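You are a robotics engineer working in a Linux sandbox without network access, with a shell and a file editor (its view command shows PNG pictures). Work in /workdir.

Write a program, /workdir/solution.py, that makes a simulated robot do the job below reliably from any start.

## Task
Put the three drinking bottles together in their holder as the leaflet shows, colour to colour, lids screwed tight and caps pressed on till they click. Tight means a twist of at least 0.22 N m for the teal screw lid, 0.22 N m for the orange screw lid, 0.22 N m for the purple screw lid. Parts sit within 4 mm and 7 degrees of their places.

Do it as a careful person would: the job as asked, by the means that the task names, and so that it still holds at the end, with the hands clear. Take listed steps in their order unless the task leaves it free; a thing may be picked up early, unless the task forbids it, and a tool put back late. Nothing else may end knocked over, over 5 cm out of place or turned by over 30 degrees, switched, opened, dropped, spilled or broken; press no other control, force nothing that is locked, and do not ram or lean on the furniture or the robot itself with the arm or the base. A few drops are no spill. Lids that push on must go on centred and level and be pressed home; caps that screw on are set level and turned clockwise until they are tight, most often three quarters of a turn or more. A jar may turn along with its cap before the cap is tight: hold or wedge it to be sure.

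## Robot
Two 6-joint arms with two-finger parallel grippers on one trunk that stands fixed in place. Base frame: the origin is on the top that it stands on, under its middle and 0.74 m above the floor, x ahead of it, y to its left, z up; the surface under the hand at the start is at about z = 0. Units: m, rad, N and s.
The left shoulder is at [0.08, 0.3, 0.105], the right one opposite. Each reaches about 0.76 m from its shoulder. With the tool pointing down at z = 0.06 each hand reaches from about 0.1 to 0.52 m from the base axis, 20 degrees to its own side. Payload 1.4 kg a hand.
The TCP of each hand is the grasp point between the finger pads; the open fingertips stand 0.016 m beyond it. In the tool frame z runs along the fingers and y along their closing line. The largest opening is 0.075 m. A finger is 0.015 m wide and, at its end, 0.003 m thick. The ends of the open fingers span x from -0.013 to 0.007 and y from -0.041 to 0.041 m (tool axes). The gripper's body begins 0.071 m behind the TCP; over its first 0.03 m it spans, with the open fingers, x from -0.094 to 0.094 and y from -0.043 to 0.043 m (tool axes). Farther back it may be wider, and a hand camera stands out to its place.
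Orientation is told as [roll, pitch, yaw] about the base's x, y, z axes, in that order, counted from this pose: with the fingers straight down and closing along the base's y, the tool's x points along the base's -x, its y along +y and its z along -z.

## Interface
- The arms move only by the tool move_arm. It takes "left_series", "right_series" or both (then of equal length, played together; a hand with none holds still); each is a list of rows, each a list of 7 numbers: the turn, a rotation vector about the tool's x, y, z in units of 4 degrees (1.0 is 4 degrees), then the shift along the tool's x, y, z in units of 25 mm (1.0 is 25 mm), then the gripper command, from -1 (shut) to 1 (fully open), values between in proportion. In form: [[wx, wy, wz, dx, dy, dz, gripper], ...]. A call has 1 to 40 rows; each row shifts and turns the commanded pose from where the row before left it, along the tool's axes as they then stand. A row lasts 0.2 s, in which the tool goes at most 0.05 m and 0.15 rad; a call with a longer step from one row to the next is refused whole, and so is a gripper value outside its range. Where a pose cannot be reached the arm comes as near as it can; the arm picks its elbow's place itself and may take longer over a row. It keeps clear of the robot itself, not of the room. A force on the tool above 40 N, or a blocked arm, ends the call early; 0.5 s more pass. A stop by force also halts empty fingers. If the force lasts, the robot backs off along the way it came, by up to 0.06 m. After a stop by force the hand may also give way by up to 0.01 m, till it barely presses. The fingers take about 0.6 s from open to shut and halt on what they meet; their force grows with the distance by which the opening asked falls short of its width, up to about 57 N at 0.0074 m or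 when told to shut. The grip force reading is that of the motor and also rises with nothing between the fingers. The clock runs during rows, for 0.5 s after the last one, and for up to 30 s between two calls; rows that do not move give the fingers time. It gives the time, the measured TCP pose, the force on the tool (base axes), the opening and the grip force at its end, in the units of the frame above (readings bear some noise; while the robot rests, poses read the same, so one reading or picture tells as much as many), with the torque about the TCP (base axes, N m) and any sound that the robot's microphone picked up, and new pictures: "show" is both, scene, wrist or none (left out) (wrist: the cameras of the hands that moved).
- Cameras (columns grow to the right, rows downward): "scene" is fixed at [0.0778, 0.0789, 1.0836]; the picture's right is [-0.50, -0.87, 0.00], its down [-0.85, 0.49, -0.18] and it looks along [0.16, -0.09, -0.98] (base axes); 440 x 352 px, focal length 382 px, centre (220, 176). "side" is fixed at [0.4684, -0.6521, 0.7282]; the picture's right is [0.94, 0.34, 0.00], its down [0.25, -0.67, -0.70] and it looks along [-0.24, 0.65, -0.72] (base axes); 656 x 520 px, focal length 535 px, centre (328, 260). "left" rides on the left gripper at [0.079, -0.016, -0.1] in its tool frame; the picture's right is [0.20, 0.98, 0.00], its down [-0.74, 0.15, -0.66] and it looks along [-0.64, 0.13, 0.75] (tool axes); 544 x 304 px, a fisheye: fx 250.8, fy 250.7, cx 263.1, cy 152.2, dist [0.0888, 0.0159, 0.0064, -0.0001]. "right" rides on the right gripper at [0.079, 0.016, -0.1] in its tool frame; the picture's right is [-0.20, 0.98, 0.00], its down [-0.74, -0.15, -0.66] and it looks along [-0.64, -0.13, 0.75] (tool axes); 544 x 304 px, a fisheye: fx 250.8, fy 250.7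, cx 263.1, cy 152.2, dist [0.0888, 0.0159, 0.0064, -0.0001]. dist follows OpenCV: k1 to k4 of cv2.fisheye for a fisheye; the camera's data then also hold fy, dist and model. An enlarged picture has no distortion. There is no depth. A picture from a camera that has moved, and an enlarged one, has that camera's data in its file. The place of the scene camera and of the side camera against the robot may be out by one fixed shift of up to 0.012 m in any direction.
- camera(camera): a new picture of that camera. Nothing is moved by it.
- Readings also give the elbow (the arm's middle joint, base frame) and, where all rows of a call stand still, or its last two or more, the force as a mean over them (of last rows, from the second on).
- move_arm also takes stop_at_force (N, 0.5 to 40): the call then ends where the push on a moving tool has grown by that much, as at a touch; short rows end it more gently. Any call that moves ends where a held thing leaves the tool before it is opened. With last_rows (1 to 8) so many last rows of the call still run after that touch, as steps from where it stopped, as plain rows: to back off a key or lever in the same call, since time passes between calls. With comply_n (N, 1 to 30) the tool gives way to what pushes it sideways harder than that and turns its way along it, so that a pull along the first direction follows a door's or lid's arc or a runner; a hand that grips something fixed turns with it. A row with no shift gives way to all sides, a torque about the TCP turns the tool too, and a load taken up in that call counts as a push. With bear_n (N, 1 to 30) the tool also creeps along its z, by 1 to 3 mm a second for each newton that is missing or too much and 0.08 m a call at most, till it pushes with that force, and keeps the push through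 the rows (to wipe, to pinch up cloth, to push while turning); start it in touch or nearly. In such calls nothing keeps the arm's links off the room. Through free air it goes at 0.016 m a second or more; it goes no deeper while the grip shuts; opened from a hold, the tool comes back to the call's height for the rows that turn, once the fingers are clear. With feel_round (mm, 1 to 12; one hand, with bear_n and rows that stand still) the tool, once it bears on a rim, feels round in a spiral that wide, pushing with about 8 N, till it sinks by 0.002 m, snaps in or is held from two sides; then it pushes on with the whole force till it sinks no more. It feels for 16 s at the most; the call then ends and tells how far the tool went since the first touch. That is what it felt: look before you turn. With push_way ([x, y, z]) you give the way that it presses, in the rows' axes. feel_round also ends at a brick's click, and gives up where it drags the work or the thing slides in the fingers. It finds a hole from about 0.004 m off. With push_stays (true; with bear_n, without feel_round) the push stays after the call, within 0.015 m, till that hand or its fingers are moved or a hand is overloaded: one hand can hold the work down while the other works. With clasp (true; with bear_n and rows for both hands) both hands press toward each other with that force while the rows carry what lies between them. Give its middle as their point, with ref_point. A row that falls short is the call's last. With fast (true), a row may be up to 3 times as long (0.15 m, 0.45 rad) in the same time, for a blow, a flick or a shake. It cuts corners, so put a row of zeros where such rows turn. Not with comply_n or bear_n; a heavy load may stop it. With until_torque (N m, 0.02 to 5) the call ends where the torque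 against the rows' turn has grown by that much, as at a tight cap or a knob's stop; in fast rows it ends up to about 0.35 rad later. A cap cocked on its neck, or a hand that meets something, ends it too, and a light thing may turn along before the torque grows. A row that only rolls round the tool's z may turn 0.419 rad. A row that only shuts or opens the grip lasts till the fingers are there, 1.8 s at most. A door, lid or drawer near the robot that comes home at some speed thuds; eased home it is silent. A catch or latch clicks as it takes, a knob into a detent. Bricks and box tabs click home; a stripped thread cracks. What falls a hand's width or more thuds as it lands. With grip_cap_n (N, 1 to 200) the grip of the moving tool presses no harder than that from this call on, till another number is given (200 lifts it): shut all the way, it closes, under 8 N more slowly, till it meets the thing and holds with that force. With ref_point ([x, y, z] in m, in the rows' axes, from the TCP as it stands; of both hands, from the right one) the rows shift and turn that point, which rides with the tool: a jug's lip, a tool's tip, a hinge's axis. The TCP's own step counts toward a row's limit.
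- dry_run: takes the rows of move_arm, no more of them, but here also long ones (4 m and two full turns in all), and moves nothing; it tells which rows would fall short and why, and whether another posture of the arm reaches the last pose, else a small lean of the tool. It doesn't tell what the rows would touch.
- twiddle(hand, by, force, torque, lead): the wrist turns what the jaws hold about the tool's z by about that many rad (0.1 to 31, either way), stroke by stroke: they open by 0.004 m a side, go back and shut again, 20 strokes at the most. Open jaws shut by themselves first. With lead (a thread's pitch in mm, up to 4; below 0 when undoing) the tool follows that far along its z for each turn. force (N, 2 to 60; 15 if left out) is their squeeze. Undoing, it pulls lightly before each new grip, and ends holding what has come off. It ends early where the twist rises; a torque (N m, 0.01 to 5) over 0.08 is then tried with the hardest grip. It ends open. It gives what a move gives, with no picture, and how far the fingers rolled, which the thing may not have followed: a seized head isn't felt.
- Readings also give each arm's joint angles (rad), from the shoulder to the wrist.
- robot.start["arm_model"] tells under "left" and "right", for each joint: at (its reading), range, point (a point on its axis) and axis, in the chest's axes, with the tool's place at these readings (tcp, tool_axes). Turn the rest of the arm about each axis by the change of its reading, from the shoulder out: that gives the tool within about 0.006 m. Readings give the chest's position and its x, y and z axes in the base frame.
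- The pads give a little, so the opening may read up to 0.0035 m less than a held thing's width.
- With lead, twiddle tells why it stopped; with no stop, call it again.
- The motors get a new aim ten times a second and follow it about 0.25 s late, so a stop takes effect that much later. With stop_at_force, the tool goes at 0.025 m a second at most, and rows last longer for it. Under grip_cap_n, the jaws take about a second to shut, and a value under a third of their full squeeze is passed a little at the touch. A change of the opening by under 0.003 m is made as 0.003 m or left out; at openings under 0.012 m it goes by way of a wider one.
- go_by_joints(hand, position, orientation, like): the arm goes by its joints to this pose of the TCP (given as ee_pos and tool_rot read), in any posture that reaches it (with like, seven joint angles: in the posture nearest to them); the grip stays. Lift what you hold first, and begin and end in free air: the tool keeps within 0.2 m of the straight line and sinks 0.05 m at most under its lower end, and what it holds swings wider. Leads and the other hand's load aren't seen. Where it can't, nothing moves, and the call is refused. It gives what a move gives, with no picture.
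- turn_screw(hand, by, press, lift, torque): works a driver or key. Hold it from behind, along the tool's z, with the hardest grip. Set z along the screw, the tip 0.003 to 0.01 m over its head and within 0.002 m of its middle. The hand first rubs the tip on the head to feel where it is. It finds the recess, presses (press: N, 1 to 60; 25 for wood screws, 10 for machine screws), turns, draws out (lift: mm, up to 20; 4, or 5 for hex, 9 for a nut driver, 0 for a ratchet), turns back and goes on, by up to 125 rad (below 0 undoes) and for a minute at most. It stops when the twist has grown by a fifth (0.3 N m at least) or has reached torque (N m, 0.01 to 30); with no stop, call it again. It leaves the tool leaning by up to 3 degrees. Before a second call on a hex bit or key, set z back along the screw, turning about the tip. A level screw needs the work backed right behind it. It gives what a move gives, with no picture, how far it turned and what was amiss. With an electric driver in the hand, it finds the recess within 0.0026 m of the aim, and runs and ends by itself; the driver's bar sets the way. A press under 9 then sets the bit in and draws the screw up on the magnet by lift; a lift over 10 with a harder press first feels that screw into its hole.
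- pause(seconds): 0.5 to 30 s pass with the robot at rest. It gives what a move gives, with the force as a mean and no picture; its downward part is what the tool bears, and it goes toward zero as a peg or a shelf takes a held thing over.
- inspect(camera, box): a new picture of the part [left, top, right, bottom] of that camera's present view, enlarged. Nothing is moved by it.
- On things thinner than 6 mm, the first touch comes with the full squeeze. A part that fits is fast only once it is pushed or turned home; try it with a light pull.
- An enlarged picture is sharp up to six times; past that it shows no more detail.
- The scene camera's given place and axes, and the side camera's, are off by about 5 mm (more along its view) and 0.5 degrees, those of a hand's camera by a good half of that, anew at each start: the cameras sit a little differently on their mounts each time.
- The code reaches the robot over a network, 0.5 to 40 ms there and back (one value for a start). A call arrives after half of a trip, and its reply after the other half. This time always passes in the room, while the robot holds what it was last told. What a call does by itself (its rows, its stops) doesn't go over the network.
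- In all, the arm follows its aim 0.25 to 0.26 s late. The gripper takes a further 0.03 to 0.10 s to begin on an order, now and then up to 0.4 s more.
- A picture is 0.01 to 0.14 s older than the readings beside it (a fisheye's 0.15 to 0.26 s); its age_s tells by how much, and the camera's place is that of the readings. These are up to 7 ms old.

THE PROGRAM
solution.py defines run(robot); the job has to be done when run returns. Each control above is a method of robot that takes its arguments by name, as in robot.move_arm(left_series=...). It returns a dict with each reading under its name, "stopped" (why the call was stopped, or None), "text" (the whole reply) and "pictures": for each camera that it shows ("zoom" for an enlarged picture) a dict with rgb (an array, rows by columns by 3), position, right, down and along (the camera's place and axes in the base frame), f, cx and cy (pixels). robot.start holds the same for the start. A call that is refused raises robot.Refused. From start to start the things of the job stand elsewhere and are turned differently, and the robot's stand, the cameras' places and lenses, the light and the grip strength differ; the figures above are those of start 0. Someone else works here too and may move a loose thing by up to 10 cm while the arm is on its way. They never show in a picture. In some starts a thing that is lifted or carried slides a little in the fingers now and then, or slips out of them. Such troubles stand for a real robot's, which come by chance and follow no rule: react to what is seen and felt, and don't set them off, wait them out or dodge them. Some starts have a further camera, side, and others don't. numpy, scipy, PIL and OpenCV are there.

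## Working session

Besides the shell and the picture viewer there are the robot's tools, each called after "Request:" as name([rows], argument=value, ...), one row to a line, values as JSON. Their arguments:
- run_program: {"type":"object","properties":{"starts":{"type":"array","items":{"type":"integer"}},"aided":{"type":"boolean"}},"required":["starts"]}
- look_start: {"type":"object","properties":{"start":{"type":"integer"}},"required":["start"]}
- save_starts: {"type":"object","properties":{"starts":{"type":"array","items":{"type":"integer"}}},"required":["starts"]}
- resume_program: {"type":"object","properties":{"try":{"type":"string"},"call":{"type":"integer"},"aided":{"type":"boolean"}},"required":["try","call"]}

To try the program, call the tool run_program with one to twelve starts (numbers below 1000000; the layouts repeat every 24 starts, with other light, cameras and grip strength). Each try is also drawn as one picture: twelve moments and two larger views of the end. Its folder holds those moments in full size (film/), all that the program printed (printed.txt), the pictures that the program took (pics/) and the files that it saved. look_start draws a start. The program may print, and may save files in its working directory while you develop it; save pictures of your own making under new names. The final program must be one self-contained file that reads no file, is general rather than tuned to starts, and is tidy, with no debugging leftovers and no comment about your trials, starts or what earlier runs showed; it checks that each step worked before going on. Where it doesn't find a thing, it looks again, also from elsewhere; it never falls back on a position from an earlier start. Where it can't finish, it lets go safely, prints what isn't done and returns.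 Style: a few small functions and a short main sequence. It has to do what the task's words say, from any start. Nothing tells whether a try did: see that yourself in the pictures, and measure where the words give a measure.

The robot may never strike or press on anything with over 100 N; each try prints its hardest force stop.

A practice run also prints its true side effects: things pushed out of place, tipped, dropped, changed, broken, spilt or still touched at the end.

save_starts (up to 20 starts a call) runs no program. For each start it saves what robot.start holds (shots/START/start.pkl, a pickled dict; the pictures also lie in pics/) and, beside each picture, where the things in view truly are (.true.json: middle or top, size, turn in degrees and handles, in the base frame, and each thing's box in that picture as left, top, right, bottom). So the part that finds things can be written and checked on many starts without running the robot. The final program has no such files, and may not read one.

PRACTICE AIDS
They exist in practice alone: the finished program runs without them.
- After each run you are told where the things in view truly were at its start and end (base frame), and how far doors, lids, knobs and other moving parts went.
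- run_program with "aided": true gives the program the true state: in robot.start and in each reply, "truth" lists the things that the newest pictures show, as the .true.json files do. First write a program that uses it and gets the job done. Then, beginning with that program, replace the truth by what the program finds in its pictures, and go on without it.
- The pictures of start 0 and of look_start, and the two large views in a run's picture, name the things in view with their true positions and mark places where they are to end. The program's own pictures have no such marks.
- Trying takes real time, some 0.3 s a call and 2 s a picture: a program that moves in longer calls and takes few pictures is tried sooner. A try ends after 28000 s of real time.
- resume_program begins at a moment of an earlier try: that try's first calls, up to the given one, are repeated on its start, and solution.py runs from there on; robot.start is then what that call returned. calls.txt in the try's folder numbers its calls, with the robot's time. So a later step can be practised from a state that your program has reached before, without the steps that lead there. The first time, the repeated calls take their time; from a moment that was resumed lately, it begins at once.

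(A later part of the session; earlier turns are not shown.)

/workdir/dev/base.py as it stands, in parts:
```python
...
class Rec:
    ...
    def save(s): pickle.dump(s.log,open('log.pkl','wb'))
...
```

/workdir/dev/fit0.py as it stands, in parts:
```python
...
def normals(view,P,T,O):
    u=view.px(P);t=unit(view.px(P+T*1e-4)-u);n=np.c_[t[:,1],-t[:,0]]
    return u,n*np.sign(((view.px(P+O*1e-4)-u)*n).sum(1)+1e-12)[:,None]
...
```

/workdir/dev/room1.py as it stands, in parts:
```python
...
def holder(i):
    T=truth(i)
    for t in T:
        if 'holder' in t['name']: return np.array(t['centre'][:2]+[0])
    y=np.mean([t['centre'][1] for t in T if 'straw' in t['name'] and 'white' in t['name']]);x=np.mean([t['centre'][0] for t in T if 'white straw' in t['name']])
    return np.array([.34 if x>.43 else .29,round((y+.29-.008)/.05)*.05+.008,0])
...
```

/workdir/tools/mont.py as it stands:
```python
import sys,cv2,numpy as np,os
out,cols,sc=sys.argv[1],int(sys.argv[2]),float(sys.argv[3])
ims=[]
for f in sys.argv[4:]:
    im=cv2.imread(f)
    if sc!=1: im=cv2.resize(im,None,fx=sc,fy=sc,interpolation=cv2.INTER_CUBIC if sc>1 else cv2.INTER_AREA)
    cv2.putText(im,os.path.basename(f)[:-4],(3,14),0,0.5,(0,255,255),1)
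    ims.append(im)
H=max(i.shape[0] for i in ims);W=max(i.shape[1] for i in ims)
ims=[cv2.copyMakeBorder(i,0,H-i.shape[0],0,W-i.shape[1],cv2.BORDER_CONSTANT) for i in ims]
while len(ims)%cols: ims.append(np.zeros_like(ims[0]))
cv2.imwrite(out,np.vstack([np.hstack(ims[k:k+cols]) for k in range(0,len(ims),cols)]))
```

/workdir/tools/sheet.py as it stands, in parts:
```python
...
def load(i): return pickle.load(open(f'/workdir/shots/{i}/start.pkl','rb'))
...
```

```bash
cd /workdir; ls runs/004_start0/pics | head -30; for f in runs/004_start0/pics/*zoom.json; do echo $f; tr -d ' \n' < $f; echo; done | head -8; tr -d ' \n' < runs/004_start0/pics/000_left.json; python - <<'E'
import pickle,numpy as np
L=pickle.load(open('runs/006_start3/log.pkl','rb'))
print([ (r['text']) for n,k,r,dt in L if n=='move_arm'][2][:1500])
print([r['truth'] for n,k,r,dt in L if n=='move_arm' and r.get('truth')][2][:3])
E
cat runs/004_start0/printed.txt | head -30 | cut -c1-250
```

```text
000_left.json
000_left.png
000_right.json
000_right.png
000_scene.json
000_scene.png
000_side.json
000_side.png
001_zoom.json
001_zoom.png
002_zoom.json
002_zoom.png
003_zoom.json
003_zoom.png
004_zoom.json
004_zoom.png
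005_zoom.json
005_zoom.png
006_zoom.json
006_zoom.png
007_zoom.json
007_zoom.png
008_zoom.json
008_zoom.png
009_zoom.json
009_zoom.png
runs/004_start0/pics/001_zoom.json
{"position":[0.4684,-0.6521,0.7282],"right":[0.9397,0.3421,0.0],"down":[0.2453,-0.6738,-0.697],"along":[-0.2384,0.6549,-0.7171],"f":2318.9,"cx":16.0,"cy":715.0,"age_s":0.115}
runs/004_start0/pics/002_zoom.json
{"position":[0.4684,-0.6521,0.7282],"right":[0.9397,0.3421,0.0],"down":[0.2453,-0.6738,-0.697],"along":[-0.2384,0.6549,-0.7171],"f":1987.6,"cx":-143.7,"cy":408.6,"age_s":0.112}
runs/004_start0/pics/003_zoom.json
{"position":[0.4684,-0.6521,0.7282],"right":[0.9397,0.3421,0.0],"down":[0.2453,-0.6738,-0.697],"along":[-0.2384,0.6549,-0.7171],"f":2194.0,"cx":196.8,"cy":-546.0,"age_s":0.099}
runs/004_start0/pics/004_zoom.json
{"position":[0.4684,-0.6521,0.7282],"right":[0.9397,0.3421,0.0],"down":[0.2453,-0.6738,-0.697],"along":[-0.2384,0.6549,-0.7171],"f":1855.1,"cx":615.7,"cy":-173.3,"age_s":0.105}
{"position":[0.3218,0.2815,0.2176],"right":[-0.2032,0.9791,0.001],"down":[0.7505,0.1551,0.6424],"along":[0.6288,0.1313,-0.7663],"f":250.8,"cx":263.1,"cy":152.2,"fy":250.7,"dist":[0.0888,0.0159,0.0064,-0.0001],"model":"fisheye","age_s":0.159}clock: 7.2
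left_ee_pos: [0.3831, 0.209, 0.2148]
left_tool_rot: [0.0, -0.504, 0.236]
left_wrist_force: [-3.5, 1.6, -4.5]
left_torque: [0.0, -0.05, 0.06]
left_grip_width: 0.0749
left_finger_force: 0.1
left_joint angles: [0.344, 0.037, 0.0, 1.452, 1.222, 1.84, 0.52]
left_elbow: [0.0879, 0.2901, 0.3689]
right_ee_pos: [0.3491, -0.3687, 0.2174]
right_tool_rot: [0.009, 0.431, 2.011]
right_wrist_force: [-0.8, 0.4, 0.2]
right_torque: [-0.01, 0.03, -0.02]
right_grip_width: 0.0749
right_finger_force: 0.0
right_joint angles: [0.127, -0.113, 0.0, 1.7, 1.424, 1.983, -1.909]
right_elbow: [0.0498, -0.3011, 0.3671]
left joints allow a turn about the tool's z of: [2.618, -1.571]
right joints allow a turn about the tool's z of: [4.189, 0.0]
chest position: [0.0, 0.0001, 0.1048]
chest axes: [[1.0, 0.0, 0.0], [0.0, 1.0, 0.0], [0.0, 0.0, 1.0]]
[{'name': 'teal drinking bottle', 'centre': [0.591, 0.435, 0.029], 'size': [0.058, 0.058, 0.114], 'yaw': 90.0, 'tilt': 90, 'foot_top_z': [-0.009, 0.067]}, {'name': 'white fruit basket', 'centre': [0.234, 0.398, 0.045], 'size': [0.046, 0.046, 0.074], 'yaw': 4.0, 'tilt': 0, 'foot_top_z': [0.008, 0.082]}, {'name': 'white straw', 'centre': [0.472, -0.205, 0.083], 'size': [0.014, 0.014, 0.15], 'yaw': -90.0, 'tilt': 0, 'foot_top_z': [0.008, 0.158]}]
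[{'name': 'teal drinking bottle', 'centre': [0.395, 0.193, 0.065], 'size': [0.058, 0.058, 0.114], 'yaw': 21.0, 'tilt': 0, 'foot_top_z': [0.008, 0.122]}, {'name': 'white fruit basket', 'centre': [0.22, 0.459, 0.037], 'size': [0.046, 0.046, 0.074], 'ya
```

```bash
mkdir -p /workdir/src && cd /workdir/src && cat > p1_geometry.py <<'E'
"""Put three drinking bottles together in their holder.

Outline models of the parts are fitted to the pictures. One Kalman filter keeps the places of the parts
together with the errors of the arms and cameras, so every look also calibrates the robot. Grasps and paths
are searched against that model, and every step is looked at before the next one begins.
Units are m, rad and N; poses are 4 x 4 matrices, and a part's z axis runs from its foot to its top.
"""
import functools
import itertools

import cv2
import numpy as np
from numpy.linalg import inv, norm, solve
from scipy.spatial.distance import cdist
from scipy.spatial.transform import Rotation

X, Y, Z = np.eye(3)
MM, DEG = 1e-3, np.pi / 180


class Trouble(Exception):
    """A step did not work out; the caller looks again and tries anew."""


# ---------------------------------------------------------------------------------------------- geometry

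def unit(v):
    return v / (norm(v, axis=-1, keepdims=True) + 1e-12)


def pose(shift=(0, 0, 0), turn=(0, 0, 0)):
    """Poses from shifts and rotation vectors."""
    shift, turn = np.broadcast_arrays(np.array(shift, float), np.array(turn, float))
    T = np.zeros(shift.shape[:-1] + (4, 4))
    T[..., :3, :3] = Rotation.from_rotvec(turn.reshape(-1, 3).copy()).as_matrix().reshape(shift.shape + (3,))
    T[..., :3, 3], T[..., 3, 3] = shift, 1
    return T


def spin(axis, angle):
    return pose(turn=np.multiply.outer(angle, axis))


def slide(axis, length):
    return pose(np.multiply.outer(length, axis))


def step_between(a, b):
    """Shift and rotation vector, in a's axes, that lead from pose a to pose b."""
    T = inv(a) @ b
    return np.r_[T[:3, 3], Rotation.from_matrix(T[:3, :3]).as_rotvec()]


def stepped(T, step):
    return T @ pose(step[..., :3], step[..., 3:])


def carry(T, points):
    return points @ T[..., :3, :3].swapaxes(-1, -2) + T[..., None, :3, 3]


def adjoint(T):
    R = T[:3, :3]
    return np.block([[R, np.cross(T[:3, 3], R, axis=0)], [np.zeros((3, 3)), R]])


def angle_between(a, b):
    return np.arccos(np.clip((unit(a) * unit(b)).sum(-1), -1, 1))


def grid(*axes):
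    return np.stack(np.meshgrid(*axes, indexing="ij"), -1).reshape(-1, len(axes))


def spread(shift, turn):
    """Standard deviations of a pose, given in mm and degrees."""
    return np.r_[np.ones(3) * shift * MM, np.ones(3) * turn * DEG]


def around(count):
    return (np.arange(count) + 0.5) * 2 * np.pi / count


def radial(angle):
    return np.stack([np.cos(angle), np.sin(angle), np.zeros_like(angle)], -1)


# ---------------------------------------------------------------------------------------------- belief

class Belief:
    """Joint covariance of the small errors of all frames, six numbers each."""

    def __init__(self):
        self.frames, self.P = [], np.zeros((0, 0))

    def add(self, frame):
        self.frames.append(frame)
        self.P = np.pad(self.P, (0, 6))
        return slice(len(self.P) - 6, len(self.P))

    def update(self, H, information, pull):
        """Kalman step in information form for a measurement of H times the errors."""
        gain = self.P @ H.T @ inv(np.eye(len(H)) + information @ H @ self.P @ H.T)
        self.P -= gain @ information @ H @ self.P
        self.P = (self.P + self.P.T) / 2
        for frame, step in zip(self.frames, (gain @ pull).reshape(-1, 6)):
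            frame.correct(step)

    def measure(self, H, value, sigma):
        self.update(H, np.diag(sigma ** -2.0), value / sigma ** 2)


class Frame:
    """An uncertain pose that rides on a parent frame, or on the table if it has none."""

    def __init__(self, belief, local, sigma, parent=None):
        self.belief, self.local, self.parent = belief, local, parent
        self.slot = belief.add(self)
        self.loosen(sigma)

    def pose(self):
        return self.parent.pose() @ self.local if self.parent else self.local

    def correct(self, step):
        self.local = stepped(self.local, step)

    def own_jacobian(self):
        return adjoint(self.pose())

    def jacobian(self):
        """How the frame moves, as a twist in base axes, with each error in the belief."""
        J = self.parent.jacobian() if self.parent else np.zeros((6, len(self.belief.P)))
        J[:, self.slot] += self.own_jacobian()
        return J

    def jacobian_against(self, other):
        return adjoint(inv(self.pose())) @ (self.jacobian() - (other.jacobian() if other else 0))

    def loosen(self, sigma, keep=1.0):
        P = self.belief.P
        P[self.slot] *= keep
        P[:, self.slot] *= keep
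        P[self.slot, self.slot] += np.diag(sigma ** 2)

    def attach(self, parent):
        """Ride on another frame from now on, without moving."""
        F = np.eye(len(self.belief.P))
        F[self.slot] = self.jacobian_against(parent)
        self.belief.P = F @ self.belief.P @ F.T
        self.local, self.parent = inv(parent.pose()) @ self.pose() if parent else self.pose(), parent

    def reset(self, local, sigma, parent=None):
        self.local, self.parent = local, parent
        self.loosen(sigma, keep=0)

E
cat > p2_shapes.py <<'E'

# ---------------------------------------------------------------------------------------------- shapes

class Shape:
    """A solid in its own axes, with a middle, a bounding radius and a signed distance."""

    def hides(self, points, eye):
        """Which of the points this solid hides from the eye."""
        way = unit(eye - points)
        along = ((self.middle - points) * way).sum(1)
        half = np.sqrt(np.maximum(self.reach ** 2 + along ** 2 - ((self.middle - points) ** 2).sum(1), 0))
        first, last = np.maximum(along - half, 0.5 * MM), np.minimum(along + half, norm(eye - points, axis=1))
        hidden = (half > 0) & (last > first)
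        depth = first[hidden, None] + (last - first)[hidden, None] * np.linspace(0, 1, 48) ** 1.5
        samples = points[hidden, None] + way[hidden, None] * depth[..., None]
        hidden[hidden] = (self.distance(samples) < -0.3 * MM).any(1)
        return hidden


class Turned(Shape):
    """A round part. Its profile lists radius and height in mm, and whether a crease shows there."""
    CELL = 0.25 * MM

    def __init__(self, profile, marked):
        profile = np.array(profile, float)
        self.corners, self.creased, self.marked = profile[:, :2] * MM, profile[:, 2] > 0, marked
        self.sides = np.roll(self.corners, -1, 0) - self.corners
        self.normals = unit(self.sides[:, ::-1] * [1, -1])
        self.radius, self.height = self.corners.max(0)
        self.middle, self.reach = Z * self.height / 2, np.hypot(self.radius, self.height / 2)
        solid = np.zeros((int(self.height / self.CELL) + 200, int(self.radius / self.CELL) + 100), np.uint8)
        cv2.fillPoly(solid, [np.round((self.corners / self.CELL + [-0.5, 99.5]) * 8).astype(np.int32)], 1, shift=3)
        outside, inside = (cv2.distanceTransform(m, cv2.DIST_L2, 5) for m in (1 - solid, solid))
        self.field = (outside - inside + solid) * self.CELL

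    def distance(self, points):
        row, column = points[..., 2] / self.CELL + 100, np.hypot(points[..., 0], points[..., 1]) / self.CELL
        i, j = np.clip(row, 0, len(self.field) - 1), np.minimum(column, self.field.shape[1] - 1)
        return self.field[i.astype(int), j.astype(int)] + np.hypot(row - i, column - j) * self.CELL

    def edges(self, eye, spacing):
        """Points, directions and group numbers of the outlines and creases that the eye sees."""
        out, facing, rows = np.hypot(*eye[:2]), np.arctan2(eye[1], eye[0]), []
        for k, ((r, h), side, normal) in enumerate(zip(self.corners, self.sides, self.normals)):
            if r > 0:
                angle = around(max(10, int(2 * np.pi * r / spacing)))
                sight = np.c_[out * np.cos(angle) - r, np.full(len(angle), eye[2] - h)]
                below, above = sight @ self.normals[k - 1] > 0, sight @ normal > 0
                rows += [(r, h, a, 0, 1, 0, k) for a in angle[(below != above) | (below & self.creased[k])]]
            count = int(norm(side) / spacing + 0.3)
            grazing = (normal[0] * r - normal[1] * (eye[2] - h)) / (normal[0] * out + 1e-9)
            if normal[0] > 0.3 and abs(grazing) < 0.98:
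                rows += [(*(r, h) + side * (i + 0.5) / count, way * np.arccos(grazing), side[0], 0, side[1], k + 50)
                         for i in range(count) for way in (1, -1)]
        r, h, angle, outward, along, upward, group = np.array(rows).T[..., None]
        spoke = radial(angle[:, 0] + facing)
        points = spoke * r + Z * h
        seen = ~self.hides(points, eye)
        return points[seen], unit(spoke * outward + np.cross(Z, spoke) * along + Z * upward)[seen], group[seen, 0]

    def marks(self, eye):
        """Points of the coloured or patterned surface that the eye sees."""
        rings = np.array(self.marked) * MM
        points = (rings[:, None, :1] * radial(around(14)) + rings[:, None, 1:] * Z).reshape(-1, 3)
        return points[~self.hides(points, eye)]

    def hull(self):
        """Balls that stand for the part while it is carried."""
        heights = np.linspace(3 * MM, self.height - 3 * MM, int(self.height / 0.015) + 2)
        ring = radial(around(int(self.radius / 0.0025) + 1)) * (self.radius - 3 * MM)
        points = (ring + heights[:, None, None] * Z).reshape(-1, 3)
        return np.c_[points, np.full(len(points), 3 * MM)]


class Block(Shape):
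    """A box that stands on its origin, with more lines (lists of points) drawn on it."""

    def __init__(self, size, lines=(), upright_edges=True):
        self.half = np.array(size) / 2
        self.middle, self.reach = Z * self.half[2], norm(self.half)
        self.lines = [rectangle(0, 0, *self.half[:2], size[2]), *lines]
        if upright_edges:
            self.lines += [np.array([top, top * [1, 1, 0]]) for top in self.lines[0][:4]]

    def distance(self, points):
        beyond = np.abs(points - self.middle) - self.half
        return norm(np.maximum(beyond, 0), axis=-1) + np.minimum(beyond.max(-1), 0)

    def edges(self, eye, spacing):
        rows = []
        for k, line in enumerate(self.lines):
            run = np.r_[0, np.cumsum(norm(np.diff(line, axis=0), axis=1))]
            at = np.arange(spacing / 2, run[-1], spacing)
            here, ahead = (np.stack([np.interp(at + d, run, c) for c in line.T], 1) for d in (0, 1e-5))
            rows.append(np.c_[here, unit(ahead - here), np.full(len(at), k)])
        rows = np.vstack(rows)
        rows = rows[~self.hides(rows[:, :3], eye)]
        return rows[:, :3], rows[:, 3:6], rows[:, 6]


def rectangle(x, y, half_x, half_y, z):
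    return [x, y, z] + np.array([(1, 1, 0), (-1, 1, 0), (-1, -1, 0), (1, -1, 0), (1, 1, 0)]) * [half_x, half_y, 0]


def circle(x, y, radius, z):
    return [x, y, z] + radius * radial(np.linspace(0, 2 * np.pi, 73))


COLOURS = ("teal", "orange", "purple")
POCKETS = {colour: np.array([0.009, y, 0.008]) for colour, y in zip(COLOURS, (0.0865, 0, -0.0865))}
SHAPES = {
    "bottle": Turned([(0, 0, 0), (26.7, 0, 1), (29, 2.5, 0), (29, 91, 0), (27.5, 95, 0), (25.3, 97.7, 0),
                      (23.7, 99.3, 1), (23.7, 112.5, 0), (23.1, 114, 1), (21.7, 114, 1), (21.7, 99, 0), (26, 94, 0),
                      (26, 4, 0), (0, 4, 0)], [(29, 10), (29, 35), (29, 60), (29, 85), (27.5, 95), (15, 0), (15, 4)]),
    "basket": Turned([(0, 0, 0), (9, 0, 1), (20.3, 14, 1), (20.3, 62, 0), (23.8, 62, 1), (23.8, 64.5, 1),
                      (20.4, 64.5, 1), (20.4, 74, 1), (17.8, 74, 1), (17.8, 15, 0), (8, 3, 0), (0, 3, 0)],
                     [(20.3, 28), (20.3, 47)]),
    "lid": Turned([(24.5, 0, 1), (28.4, 0, 1), (28.5, 25.4, 0), (26.1, 29, 1), (16, 29, 1), (16, 35, 1), (15, 36, 1),
                   (6.3, 36, 1), (4.5, 34.2, 1), (4.5, 26, 1), (24.5, 26, 0)],
                  [(28.5, 8), (28.5, 20), (22, 29), (11, 36), (15, 26)]),
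    "straw": Turned([(0, 0, 0), (3, 0, 0), (4, 3, 0), (4, 128, 0), (7, 128, 1), (7, 145.5, 0), (5.5, 150, 1),
                     (2.4, 150, 1), (2.4, 140, 0), (0, 140, 0)], [(4, 70), (4, 90), (4, 110)]),
    "cap": Turned([(16.3, 0, 1), (19.5, 0, 1), (19.5, 32, 1), (16, 36, 1), (0, 36, 0), (0, 33, 0), (16.3, 33, 0)],
                  [(19.5, 8), (19.5, 24), (11, 36), (8, 33)]),
    "cup": Turned([(0, 0, 0), (24, 0, 1), (24, 42, 1), (21.5, 42, 1), (21.5, 1, 0), (0, 1, 0)], [(24, 20)]),
    "holder": Block((0.104, 0.27, 0.034), [circle(x, y, 0.03, 0.034) for x, y, _ in POCKETS.values()]
                    + [rectangle(-0.0405, y, 0.0115, 0.0215, 0.034)[[2, 3, 0, 1]] for _, y, _ in POCKETS.values()]),
    "leaflet": Block((0.30, 0.43, 0.003), upright_edges=False),
}


class Thing(Frame):
    """Something on the table. It is no obstacle and hides nothing until it has been found."""

    def __init__(self, belief, kind, colour=None):
        super().__init__(belief, pose(), spread(0, 0))
        self.kind, self.colour, self.shape = kind, colour, SHAPES[kind]
        self.name = f"{colour} {kind}" if colour else kind
        self.found = False

    def middle(self):
        return carry(self.pose(), self.shape.middle[None])[0]

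E
cat > p3_arm.py <<'E'

# ---------------------------------------------------------------------------------------------- arms

UPPER_ARM, FOREARM, FOREARM_BEND, WRIST = 0.264, 0.2523, 0.2402, 0.074
TOOL = np.array([0.044, 0, 0.1663])
LINKS = [(np.zeros(3), Z), (0.02 * X, Y), (UPPER_ARM * Z, Y),
         (FOREARM * (np.cos(FOREARM_BEND) * Z - np.sin(FOREARM_BEND) * X), Y), (WRIST * Z, X), (np.zeros(3), Z)]
LOWEST = np.array([-2.4, -1.45, 0.45, -1.45, -1.3, -2.0])
HIGHEST = np.array([2.4, 1.95, 2.9, 1.5, 1.3, 2.0])
HOME = np.array([0, 0.45, 1.31, 1.4, 0, 0])
PARKED = np.array([0, -0.65, 1.75, 1.4, 0, 0])
DOWN = spin(Y, np.pi)
WIDE = 0.075
PLAY = spread(0.7, 0.2)


def finger_balls():
    """Balls (x, y, z, radius in the tool's axes) that fill one finger, its pad at y = 0."""
    balls = []
    for z in (13.5, 9, 4, -2, -9, -17, -26, -36, -47, -59):
        radius = np.interp(z, (-62, 0, 16), (11.5, 3.8, 2))
        back = np.interp(z, (-58, -40, -20, 0, 15), (-94, -50, -28, -14, -6))
        across = np.linspace(6 - radius, back + radius, int((6 - back - 2 * radius) / (1.6 * radius)) + 2)
        balls += [(x, radius, z, radius) for x in across]
    return np.array(balls) * MM


def link_balls(side):
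    """For each frame of the arm from the shoulder on, the balls that ride on it."""
    upper = [(0, 0, z, 42) for z in (70, 120, 170, 220, 264)]
    fore = [(-x, 0, z, 38) for x, z in ((55, 30), (60, 80), (60, 130), (60, 180), (60, 240))]
    wrist = [(0, 0, 35, 36), (-45, 0, 74, 38), (-75, 0, 74, 38)]
    hand = [(x, y, -81, 15) for x in (-84, -64, -44, -24, -4) for y in (-32, -11, 11, 32)]
    hand += [(-84, 0, -108, 24)] + [(-44, 0, z, 33) for z in (-112, -140, -168)]
    hand += [(88, -17 * side, -111, 21)] + [(x, -10 * side, -131 + x / 5, 11) for x in (0, 20, 40, 60)]
    return [(frame, np.array(balls) * MM) for frame, balls in ((1, upper), (2, fore), (3, wrist), (6, hand))]


FINGER = finger_balls()


def frame_of(picture):
    T = pose(picture["position"])
    T[:3, :3] = Rotation.from_matrix(np.array([picture["right"], picture["down"], picture["along"]]).T).as_matrix()
    return T


class Arm(Frame):
    """One arm. Its six errors are those of the joint readings; the tool and the camera ride on it."""

    def __init__(self, belief, robot, name):
        self.robot, self.name, self.side = robot, name, 1 if name == "left" else -1
        self.foot = np.array([0.06, 0.3 * self.side, 0.105])
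        self.links, self.load = link_balls(self.side), None
        self.q, self.offset = HOME, np.zeros(6)
        super().__init__(belief, None, np.array([0.6, 0.6, 0.6, 2.6, 2.6, 2.6]) * DEG,
                         Frame(belief, pose(), spread(20, 0)))
        self.tool = Frame(belief, pose(), PLAY, self)
        belief.measure(self.jacobian_against(None)[:3], np.zeros(3), np.full(3, 1.5 * MM))
        self.read(robot.start)
        self.opening = self.width
        self.mount = inv(self.reading) @ frame_of(robot.start["pictures"][name])
        self.camera = Frame(belief, self.mount, spread(2.5, 0.3), self.tool)

    def frames(self, q):
        T, frames = pose(self.foot), []
        for k, (shift, axis) in enumerate(LINKS):
            T = T @ pose(shift, q[..., k, None] * axis)
            frames.append(T)
        return frames + [T @ pose(TOOL)]

    def inverse(self, T):
        """Joint angles of the ideal arm for tool poses; NaN where it is too short."""
        x, y, z = np.moveaxis(T[..., :3, 3] - T[..., :3, :3] @ TOOL - self.foot, -1, 0)
        swing = np.arctan2(y, x)
        M = spin(Z, -swing) @ T
        pitch = np.arctan2(M[..., 0, 2], M[..., 2, 2]) % (2 * np.pi)
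        out, up = np.hypot(x, y) - 0.02 - WRIST * np.sin(pitch), z - WRIST * np.cos(pitch)
        cosine = (out ** 2 + up ** 2 - UPPER_ARM ** 2 - FOREARM ** 2) / (2 * UPPER_ARM * FOREARM)
        bend = np.arccos(np.where(np.abs(cosine) <= 1, cosine, np.nan))
        shoulder = np.arctan2(out, up) - np.arctan2(FOREARM * np.sin(bend), UPPER_ARM + FOREARM * cosine)
        return np.stack([swing, shoulder, bend + FOREARM_BEND, pitch - shoulder - bend - FOREARM_BEND,
                         -np.arcsin(np.clip(M[..., 1, 2], -1, 1)), np.arctan2(M[..., 1, 0], M[..., 1, 1])], -1)

    def joints_for(self, T):
        """The joint readings at which the tool truly stands at these poses."""
        return self.inverse(inv(self.parent.local) @ T @ inv(self.tool.local)) - self.offset

    def tool_at(self, q):
        return self.parent.local @ self.frames(q + self.offset)[-1] @ self.tool.local

    def pose(self):
        return self.parent.local @ self.frames(self.q + self.offset)[-1]

    def correct(self, step):
        self.offset = self.offset + step

    def own_jacobian(self):
        frames = self.frames(self.q + self.offset)
        return np.stack([adjoint(self.parent.local @ T)[:, 3:] @ axis for T, (_, axis) in zip(frames, LINKS)], 1)

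    def settle_at(self, q):
        """Take new joint angles; what was learnt of the play at the old ones fades."""
        keep = np.exp(-norm(q - self.q) / 0.7)
        self.tool.local = stepped(pose(), keep * step_between(pose(), self.tool.local))
        self.tool.loosen(PLAY * np.sqrt(1 - keep ** 2), keep)
        self.q = q

    def read(self, reply):
        self.reply, self.width = reply, reply[f"{self.name}_grip_width"]
        turned = Rotation.from_euler("xyz", reply[f"{self.name}_tool_rot"]).as_rotvec()
        self.reading = pose(reply[f"{self.name}_ee_pos"], turned) @ DOWN
        self.settle_at(self.inverse(self.reading))

    def balls(self, q, width, load=None):
        """Centres and radii of the balls that fill the arm; a load is a shape and its pose in the tool."""
        finger = FINGER + [0, width / 2, 0, 0]
        parts = self.links + [(6, finger), (6, finger * [1, -1, 1, 1])]
        if load:
            hull = load[0].hull()
            parts.append((6, np.c_[carry(load[1], hull[:, :3]), hull[:, 3]]))
        frames = self.frames(q + self.offset)
        frames[6] = frames[6] @ self.tool.local
        centres = [carry(self.parent.local @ frames[k], balls[:, :3]) for k, balls in parts]
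        return np.concatenate(centres, -2), np.concatenate([balls[:, 3] for _, balls in parts])

    def carried(self):
        return self.load and (self.load.shape, self.load.local)

    def follow(self, path, rest=1, **options):
        """Move through these joint angles, one row each, and then stand still for some rows."""
        poses = [self.reading] + [self.frames(q)[-1] for q in path]
        rows = []
        for a, b in zip(poses, poses[1:]):
            step = step_between(a, b)
            count = int(max(norm(step[:3]) / 0.048, norm(step[3:]) / 0.145)) + 1
            between = stepped(a, np.linspace(0, 1, count + 1)[:, None] * step)
            rows += [step_between(c, d) for c, d in zip(between, between[1:])]
        rows = [[*row[3:] / (4 * DEG), *row[:3] / 0.025, 2 * self.opening / WIDE - 1]
                for row in rows + [np.zeros(6)] * rest]
        for k in range(0, len(rows), 40):
            self.read(self.robot.move_arm(**{f"{self.name}_series": np.array(rows[k:k + 40]).tolist()}, **options))
            if self.reply["stopped"]:
                break
        return self.reply["stopped"]

    def sweep(self, a, b, spacing):
        """Joint angles from a to b, at which the tool is about that far apart."""
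        frames = self.frames(np.linspace(a, b, 5))[-1]
        steps = np.array([step_between(c, d) for c, d in zip(frames, frames[1:])])
        length = np.maximum(norm(steps[:, :3], axis=1), norm(steps[:, 3:], axis=1) / 3).max() * 4
        return np.linspace(a, b, int(length / spacing) + 2)[1:]

    def glide(self, goal, spacing=0.02, **options):
        """Move the tool along a straight line to a true pose."""
        start = self.tool.pose()
        step = step_between(start, goal)
        count = int(max(norm(step[:3]), norm(step[3:]) / 3) / spacing) + 1
        path = self.joints_for(stepped(start, np.linspace(0, 1, count + 1)[1:, None] * step))
        if not np.all(slack(path) > -0.05):
            raise Trouble(f"the {self.name} arm cannot follow a straight line")
        return self.follow(path, **options)

    def set_fingers(self, opening, **options):
        self.opening = opening
        self.follow([], rest=1, **options)


def slack(q):
    """How far joint angles are from their limits; negative beyond them or out of reach."""
    return np.nan_to_num(np.minimum(q - LOWEST, HIGHEST - q).min(-1), nan=-1)

E
cat > p5_plan.py <<'E'

# ---------------------------------------------------------------------------------------------- planning

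POLE = np.array([[0, 0, 0, 0.055], [0, 0, 0.05, 0.05]] + [[-z / 3, 0, z, 0.03] for z in np.arange(0.09, 0.7, 0.04)])
PATH_MARGIN = 0.018


def clearance(world, arm, q, width, load=None, skip=()):
    """For each row of joint angles, the least gap between the arm with its load and all else."""
    centres, radii = arm.balls(q, width, load)
    shape, points = centres.shape[:-1], centres.reshape(-1, 3)
    gap = np.minimum(points[:, 2] - world.floor, (world.walls - points[:, :2]).min(1))
    for thing in world.things:
        if thing.found and thing not in skip and thing is not arm.load:
            T = inv(thing.pose())
            near = np.flatnonzero(norm(points - thing.middle(), axis=1) < thing.shape.reach + 0.08)
            gap[near] = np.minimum(gap[near], thing.shape.distance(carry(T, points[near])))
    other = world.other(arm)
    posts = [[*a.foot[:2], z, 0.04] for a in (arm, other) for z in (0.03, 0.07, 0.1)]
    fixed = np.vstack([POLE, posts, np.c_[other.balls(other.q, other.width)]])
    fixed = fixed[fixed[:, 3] > 6 * MM]
    near = (cdist(points, fixed[::4, :3]).min(1) < 0.2) & (np.indices(shape)[-1].ravel() >= 5)
    gap[near] = np.minimum(gap[near], (cdist(points[near], fixed[:, :3]) - fixed[:, 3]).min(1, initial=1))
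    return (gap.reshape(shape) - radii).min(-1)


def find_path(world, arm, goal):
    """A free way in joint space: straight if that is clear, else by raised or random points."""
    ends = np.array([arm.q, goal])
    gaps = functools.partial(clearance, world, arm, width=arm.width, load=arm.carried())
    end_gaps, end_places = gaps(ends), arm.tool_at(ends)[:, :3, 3]

    @functools.cache
    def clear(a, b):
        q = arm.sweep(points[a], points[b], 0.012)
        wanted = (end_gaps - 2 * MM + 0.2 * cdist(arm.tool_at(q)[:, :3, 3], end_places)).min(1)
        return np.all(gaps(q) >= np.minimum(wanted, PATH_MARGIN))

    rise = np.linspace(0, 1, 30)[:, None]
    detours = -0.7 * rise ** 0.7 * np.eye(6)[1] + 0.45 * rise * world.random.normal(size=(30, 6))
    points = np.clip(np.vstack([ends[0] + detours, ends[1] + detours]), LOWEST - 0.03, HIGHEST + 0.03)
    points[[0, 30]] = ends
    lengths = cdist(points, points)
    routes = sorted(itertools.product(range(30), range(30, 60)),
                    key=lambda r: lengths[0, r[0]] + lengths[r] + lengths[r[1], 30])
    for a, b in routes:
        legs = [(i, j) for i, j in ((0, a), (a, b), (b, 30)) if i != j]
        if all(clear(*leg) for leg in sorted(legs, key=lambda leg: leg == (a, b))):
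            return np.vstack([arm.sweep(points[i], points[j], 0.04) for i, j in legs])
    raise Trouble(f"no free way for the {arm.name} arm")


def travel(world, arm, goal):
    if norm(goal - arm.q) > 0.03 and arm.follow(find_path(world, arm, goal), rest=2):
        raise Trouble(f"the {arm.name} arm was stopped on its way: {arm.reply['stopped']}")


def viewpoints(arm, target, distance):
    """Joint angles at which the hand's camera sees the target beside the fingers, and the lines of sight."""
    azimuth, zenith, roll = grid(around(24), np.array([20, 32, 44, 56, 68]) * DEG, around(16)).T
    sight = pose(target) @ spin(Z, azimuth) @ spin(Y, np.pi - zenith) @ pose(-distance * Z) @ spin(Z, roll)
    q = arm.joints_for(sight @ spin(X, -17 * DEG) @ inv(arm.mount))
    return q[slack(q) > 0.02], sight[slack(q) > 0.02]

E
cat > /workdir/dev/collect.py <<'E'

class World: pass
def run(robot):
    import sys,pickle; sys.path.insert(0,'/workdir/dev')
    from base import Rec
    robot=Rec(robot)
    w=World(); w.belief=Belief(); w.arms=[Arm(w.belief,robot,n) for n in('left','right')]
    w.other=lambda a:w.arms[a is w.arms[0]]; w.things=[]; w.floor=0.17; w.walls=np.array([.6,.5]); w.random=np.random.default_rng(0)
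    try:
        for a in w.arms:
            up=a.q-[0,.6,0,0,0,0]
            a.follow(np.vstack([a.sweep(a.q,up,.03),a.sweep(up,PARKED,.04)]))
        T={}
        for i in range(3):
            for j in range(3):
                r=robot.inspect(camera='scene',box=[j*440/3,i*352/3,(j+1)*440/3,(i+1)*352/3])
                for t in r['truth']: T[t['name']]=t
        h=np.array([t for n,t in T.items() if 'holder' in n][0]['centre']);h[2]=.03
        w.walls=h[:2]+[.28,.56]
        for a,dx,dy in((0,0,0),(0,.08,.28),(0,-.1,.3),(0,.2,.35),(1,0,0),(1,.08,-.28),(1,-.12,-.28)):
            a=w.arms[a];travel(w,w.other(a),PARKED)
            q,s=viewpoints(a,h+[dx,dy,0],.34)
            if not len(q): print('no view',dx,dy);continue
            c=clearance(w,a,q,WIDE);cost=.3*norm(q-a.q,axis=1)+s[:,2,2]*2+100*(c<.02)
            k=cost.argmin();print(dx,dy,len(q),(c>.02).sum(),np.degrees(np.arccos(-s[k,2,2])).round(),q[k].round(2))
            if c[k]<.02: continue
            travel(w,a,q[k]);robot.camera(camera=a.name)
    finally: robot.save()
E
cd /workdir; cat src/p1*.py src/p2*.py src/p3*.py src/p5*.py dev/collect.py > solution.py
python - <<'E'
import pickle,time,numpy as np
import solution as S
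class R: start=pickle.load(open('shots/3/start.pkl','rb'))
w=S.World(); w.belief=S.Belief(); w.arms=[S.Arm(w.belief,R,n) for n in('left','right')]
w.other=lambda a:w.arms[a is w.arms[0]]; w.things=[]; w.floor=0.17; w.walls=np.array([.62,.6]); w.random=np.random.default_rng(0)
a=w.arms[0];print(a.q,R.start['left_joint angles'],a.pose().round(3),a.mount.round(3))
print(len(S.FINGER),a.balls(a.q,.075)[0].shape)
for a in w.arms: a.q=S.PARKED
print(a.pose().round(3),S.clearance(w,a,S.PARKED[None],.075))
a=w.arms[0]
for t in ([.34,.058,.03],[.42,.33,.03],[.24,.36,.03],[.54,.41,.03]):
    t0=time.time();q,s=S.viewpoints(a,np.array(t),.34);c=S.clearance(w,a,q,.075);print(len(q),(c>.02).sum(),time.time()-t0)
    t0=time.time();p=S.find_path(w,a,q[c.argmax()]);print(len(p),time.time()-t0)
E
```

```text
[-0.00675685  0.44679908  1.35811089  1.35566198  0.0031283  -0.00675567] [0.007, 0.447, 0.0, 1.358, 1.356, 1.567, 0.005] [[-1.    -0.    -0.019  0.398]
 [ 0.     1.    -0.003  0.297]
 [ 0.019 -0.003 -1.     0.105]
 [ 0.     0.     0.     1.   ]] [[ 0.2   -0.738 -0.644  0.078]
 [ 0.98   0.153  0.129 -0.016]
 [ 0.003 -0.657  0.754 -0.1  ]
 [ 0.     0.     0.     1.   ]]
43 (128, 3)
[[-0.801  0.     0.598  0.22 ]
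 [ 0.     1.     0.    -0.3  ]
 [-0.598  0.    -0.801  0.261]
 [ 0.     0.     0.     1.   ]] [-0.05127413]
241 0 0.020134449005126953Traceback (most recent call last):
  File "<stdin>", line 13, in <module>
  File "/workdir/solution.py", line 520, in find_path
    raise Trouble(f"no free way for the {arm.name} arm")
solution.Trouble: no free way for the left arm
```

```bash
cd /workdir; python - <<'E'
s=open('src/p5_plan.py').read()
s=s.replace("""    gap = np.minimum(points[:, 2] - world.floor, (world.walls - points[:, :2]).min(1))
""","""    past_elbow = np.indices(shape)[-1].ravel() >= 5
    gap = np.minimum(points[:, 2] - world.floor * past_elbow, (world.walls - points[:, :2]).min(1))
""").replace("& (np.indices(shape)[-1].ravel() >= 5)\n","& past_elbow\n")
open('src/p5_plan.py','w').write(s)
E
cat src/p1*.py src/p2*.py src/p3*.py src/p5*.py dev/collect.py > solution.py
python - <<'E'
import pickle,time,numpy as np
import solution as S
class R: start=pickle.load(open('shots/3/start.pkl','rb'))
w=S.World(); w.belief=S.Belief(); w.arms=[S.Arm(w.belief,R,n) for n in('left','right')]
w.other=lambda a:w.arms[a is w.arms[0]]; w.things=[]; w.floor=0.17; w.walls=np.array([.62,.6]); w.random=np.random.default_rng(0)
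for a in w.arms: a.q=S.PARKED
print(S.clearance(w,a,S.PARKED[None],.075))
a=w.arms[0]
for t in ([.34,.058,.03],[.42,.33,.03],[.24,.36,.03],[.54,.41,.03]):
    t0=time.time();q,s=S.viewpoints(a,np.array(t),.34);c=S.clearance(w,a,q,.075);print(len(q),(c>.02).sum(),time.time()-t0)
    t0=time.time();p=S.find_path(w,a,q[c.argmax()]);print(len(p),time.time()-t0)
E
```

```text
[0.07564449]
241 41 0.01789402961730957
22 0.00571441650390625
249 38 0.019607067108154297
17 0.0058782100677490234
0 0 0.002690553665161133Traceback (most recent call last):
  File "<stdin>", line 11, in <module>
ValueError: attempt to get argmax of an empty sequence
```

```bash
cd /workdir; python - <<'E'
s=open('src/p5_plan.py').read()
s=s.replace("def viewpoints(arm, target, distance):","def viewpoints(arm, target, distances):")
s=s.replace("azimuth, zenith, roll = grid(around(24), np.array([20, 32, 44, 56, 68]) * DEG, around(16)).T","azimuth, zenith, roll, distance = grid(around(24), np.arange(20, 70, 12) * DEG, around(16), distances).T")
s=s.replace("pose(-distance * Z) @ spin(Z, roll)","slide(Z, -distance) @ spin(Z, roll)")
open('src/p5_plan.py','w').write(s)
s=open('dev/collect.py').read()
a=s.index("        for a,dx,dy in");b=s.index("    finally")
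s=s[:a]+"""        for a,dx,dy in((0,0,0),(0,.06,.28),(0,.2,.35),(1,-.12,.3),(1,0,0),(1,.08,-.28),(0,-.14,-.25)):
            a=w.arms[a];travel(w,w.other(a),PARKED)
            q,s=viewpoints(a,h+[dx,dy,0],(.26,.32,.38,.46,.54))
            if not len(q): print('no view',dx,dy);continue
            d=norm(s[:,:3,3]-h-[dx,dy,0],axis=1)
            c=clearance(w,a,q,WIDE);cost=.15*norm(q-a.q,axis=1)+s[:,2,2]*2+100*(c<.02)+4*abs(d-.34)+.2*abs(q[:,5])
            k=cost.argmin();print(dx,dy,len(q),(c>.02).sum(),np.degrees(np.arccos(-s[k,2,2])).round(),d[k].round(2),q[k].round(2))
            if c[k]<.02: continue
            travel(w,a,q[k]);robot.camera(camera=a.name)
"""+s[b:]
open('dev/collect.py','w').write(s)
E
cat src/p1*.py src/p2*.py src/p3*.py src/p5*.py dev/collect.py > solution.py
```

```text
(no output)
```

Request:
run_program(starts=[10,21], aided=true)

```text
start 10: the program ran to its end; ended at 38 s after 28 calls; force stops 0; side effects: none; picture: runs/008_start10/film.png
truly, at the start (base frame, m): teal drinking bottle middle [0.592, 0.399, 0.029], turned 78.0 degrees; white fruit basket middle [0.17, 0.515, 0.037], turned -47.0 degrees; white straw middle [0.468, -0.058, 0.083], turned -87.0 degrees; orange drinking bottle middle [0.448, 0.246, 0.029], turned -1.0 degrees; white fruit basket middle [0.256, 0.453, 0.045], turned -77.0 degrees; white straw middle [0.472, -0.134, 0.083], turned -87.0 degrees; purple drinking bottle middle [0.252, 0.346, 0.065], turned -30.0 degrees; white fruit basket middle [0.345, 0.348, 0.045], turned 164.0 degrees; white straw middle [0.475, -0.21, 0.083], turned -87.0 degrees; teal screw lid middle [0.307, -0.031, 0.026], turned 93.0 degrees; teal dust cap middle [0.144, -0.164, 0.018],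 turned -12.0 degrees; orange screw lid middle [0.381, -0.062, 0.026], turned -87.0 degrees; orange dust cap middle [0.279, -0.181, 0.026], turned -170.0 degrees; purple screw lid middle [0.385, -0.138, 0.026], turned -87.0 degrees; purple dust cap middle [0.276, -0.108, 0.026], turned -46.0 degrees; wooden bottle holder middle [0.34, 0.158, 0.017], turned -90.0 degrees
truly, at the end (base frame, m): teal drinking bottle middle [0.592, 0.399, 0.029], turned 78.0 degrees; white fruit basket middle [0.17, 0.515, 0.037], turned -47.0 degrees; white straw middle [0.468, -0.058, 0.083], turned -87.0 degrees; orange drinking bottle middle [0.448, 0.246, 0.029], turned -1.0 degrees; white fruit basket middle [0.256, 0.453, 0.045], turned -77.0 degrees; white straw middle [0.472, -0.134, 0.083], turned -87.0 degrees; purple drinking bottle middle [0.252, 0.346, 0.065], turned -30.0 degrees; white fruit basket middle [0.345, 0.348, 0.045], turned 164.0 degrees; white straw middle [0.475, -0.21, 0.083], turned -87.0 degrees; teal screw lid middle [0.307, -0.031, 0.026], turned 93.0 degrees; teal dust cap middle [0.144, -0.164, 0.018], turned -12.0 degrees; orange screw lid middle [0.381, -0.062, 0.026], turned -87.0 degrees; orange dust cap middle [0.279, -0.181, 0.026], turned -170.0 degrees; purple screw lid middle [0.385, -0.138, 0.026], turned -87.0 degrees; purple dust cap middle [0.276, -0.108, 0.026], turned -46.0 degrees; grey straw board middle [0.38, -0.138, 0.027], turned -87.0 degrees
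0 0 694 30 20.0 0.32 [-0.15 -0.15  1.66  1.44  0.3  -1.03]
0.06 0.28 782 61 20.0 0.32 [ 0.66  0.06  1.45  1.43  0.31 -1.01]
0.2 0.35 832 128 20.0 0.38 [ 0.69  0.28  1.12  1.31  0.43 -1.55]
-0.12 0.3 322 31 56.0 0.46 [ 1.36  0.33  1.3   0.73  0.11 -1.4 ]
0 0 844 133 20.0 0.38 [ 1.32  0.34  1.07  1.36  0.47 -1.85]
0.08 -0.28 819 66 20.0 0.32 [ 0.74  0.17  1.35  1.45  0.32 -1.33]
-0.14 -0.25 814 86 20.0 0.32 [-1.    0.23  1.26  1.43  0.29 -1.1 ]

start 21: the program crashed; ended at 0 s after 1 calls; force stops 0; side effects: none; picture: runs/008_start21/film.png
truly, at the start (base frame, m): teal drinking bottle middle [0.438, 0.202, 0.065], turned -88.0 degrees; white fruit basket middle [0.267, 0.37, 0.037], turned -154.0 degrees; white straw middle [0.46, -0.306, 0.083], turned -90.0 degrees; orange drinking bottle middle [0.595, 0.191, 0.029], turned 88.0 degrees; white fruit basket middle [0.261, 0.256, 0.045], turned -135.0 degrees; white straw middle [0.46, -0.382, 0.083], turned -90.0 degrees; purple drinking bottle middle [0.494, 0.304, 0.065], turned 84.0 degrees; white fruit basket middle [0.367, 0.11, 0.045], turned -34.0 degrees; white straw middle [0.46, -0.458, 0.083], turned -90.0 degrees; teal screw lid middle [0.367, -0.504, 0.025], turned 20.0 degrees; teal dust cap middle [0.22, -0.433, 0.024], turned 154.0 degrees; orange screw lid middle [0.373, -0.306, 0.026], turned -90.0 degrees; orange dust cap middle [0.155, -0.468, 0.018], turned 26.0 degrees; purple screw lid middle [0.373, -0.382, 0.026], turned -90.0 degrees; purple dust cap middle [0.294, -0.425, 0.026], turned 103.0 degrees; grey bottle board middle [0.378, 0.199, 0.025], turned -88.0 degrees
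truly, at the end (base frame, m): teal drinking bottle middle [0.438, 0.202, 0.065], turned -88.0 degrees; white fruit basket middle [0.267, 0.37, 0.037], turned -154.0 degrees; white straw middle [0.46, -0.306, 0.083], turned -90.0 degrees; orange drinking bottle middle [0.595, 0.191, 0.029], turned 88.0 degrees; white fruit basket middle [0.261, 0.256, 0.045], turned -135.0 degrees; white straw middle [0.46, -0.382, 0.083], turned -90.0 degrees; purple drinking bottle middle [0.494, 0.304, 0.065], turned 84.0 degrees; white fruit basket middle [0.367, 0.11, 0.045], turned -34.0 degrees; white straw middle [0.46, -0.458, 0.083], turned -90.0 degrees; teal screw lid middle [0.367, -0.504, 0.025], turned 20.0 degrees; teal dust cap middle [0.22, -0.433, 0.024], turned 154.0 degrees; orange screw lid middle [0.373, -0.306, 0.026], turned -90.0 degrees; orange dust cap middle [0.155, -0.468, 0.018], turned 26.0 degrees; purple screw lid middle [0.373, -0.382, 0.026], turned -90.0 degrees; purple dust cap middle [0.294, -0.425, 0.026], turned 103.0 degrees; grey bottle board middle [0.378, 0.199, 0.025], turned -88.0 degrees
Traceback (most recent call last):
  File "solution.py", line 547, in run
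    a.follow(np.vstack([a.sweep(a.q,up,.03),a.sweep(up,PARKED,.04)]))
    ~~~~~~~~^^^^^^^^^^^^^^^^^^^^^^^^^^^^^^^^^^^^^^^^^^^^^^^^^^^^^^^^^
  File "solution.py", line 440, in follow
    self.read(self.robot.move_arm(**{f"{self.name}_series": np.array(rows[k:k + 40]).tolist()}, **options))
              ~~~~~~~~~~~~~~~~~~~^^^^^^^^^^^^^^^^^^^^^^^^^^^^^^^^^^^^^^^^^^^^^^^^^^^^^^^^^^^^^^^^^^^^^^^^^
  File "/workdir/dev/base.py", line 14, in f
    t=time.time(); r=getattr(s.r,n)(**k); s.log.append((n,k,r,time.time()-t))
                     ~~~~~~~~~~~~~~^^^^^
Refused: 1.0026666666666668 is not a number from -1 to 1
```

```bash
cd /workdir; sed -i 's/self.opening = self.width$/self.opening = min(self.width, WIDE)/' src/p3_arm.py; cat src/p1*.py src/p2*.py src/p3*.py src/p5*.py dev/collect.py > solution.py; python tools/mont.py view/a.png 3 1.0 $(ls runs/008_start10/pics/*_{left,right}.png | grep -v 000_ | sort)
```

```text
(no output)
```

View /workdir/view/a.png

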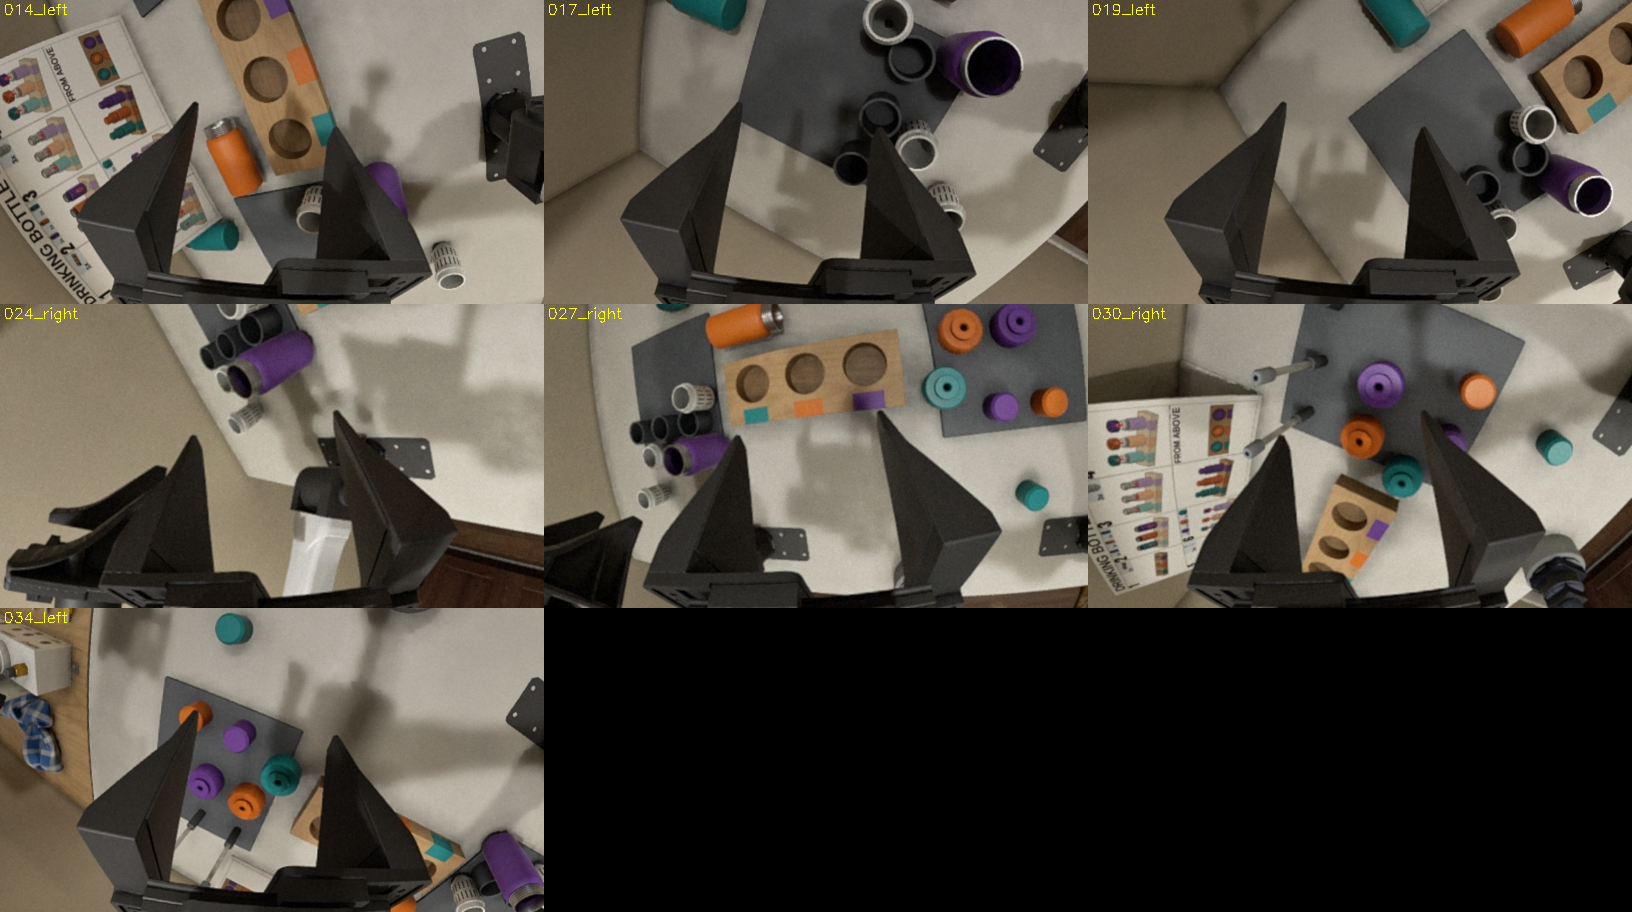

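```bash
cd /workdir; sed -i 's/+s\[:,2,2\]\*2+/+abs(s[:,2,2]+.76)*2+/; s/;print(dx,dy,len(q).*$//' dev/collect.py; cat src/p1*.py src/p2*.py src/p3*.py src/p5*.py dev/collect.py > solution.py; tail -12 solution.py
```

```text
        h=np.array([t for n,t in T.items() if 'holder' in n][0]['centre']);h[2]=.03
        w.walls=h[:2]+[.28,.56]
        for a,dx,dy in((0,0,0),(0,.06,.28),(0,.2,.35),(1,-.12,.3),(1,0,0),(1,.08,-.28),(0,-.14,-.25)):
            a=w.arms[a];travel(w,w.other(a),PARKED)
            q,s=viewpoints(a,h+[dx,dy,0],(.26,.32,.38,.46,.54))
            if not len(q): print('no view',dx,dy);continue
            d=norm(s[:,:3,3]-h-[dx,dy,0],axis=1)
            c=clearance(w,a,q,WIDE);cost=.15*norm(q-a.q,axis=1)+abs(s[:,2,2]+.76)*2+100*(c<.02)+4*abs(d-.34)+.2*abs(q[:,5])
            k=cost.argmin()
            if c[k]<.02: continue
            travel(w,a,q[k]);robot.camera(camera=a.name)
    finally: robot.save()
```

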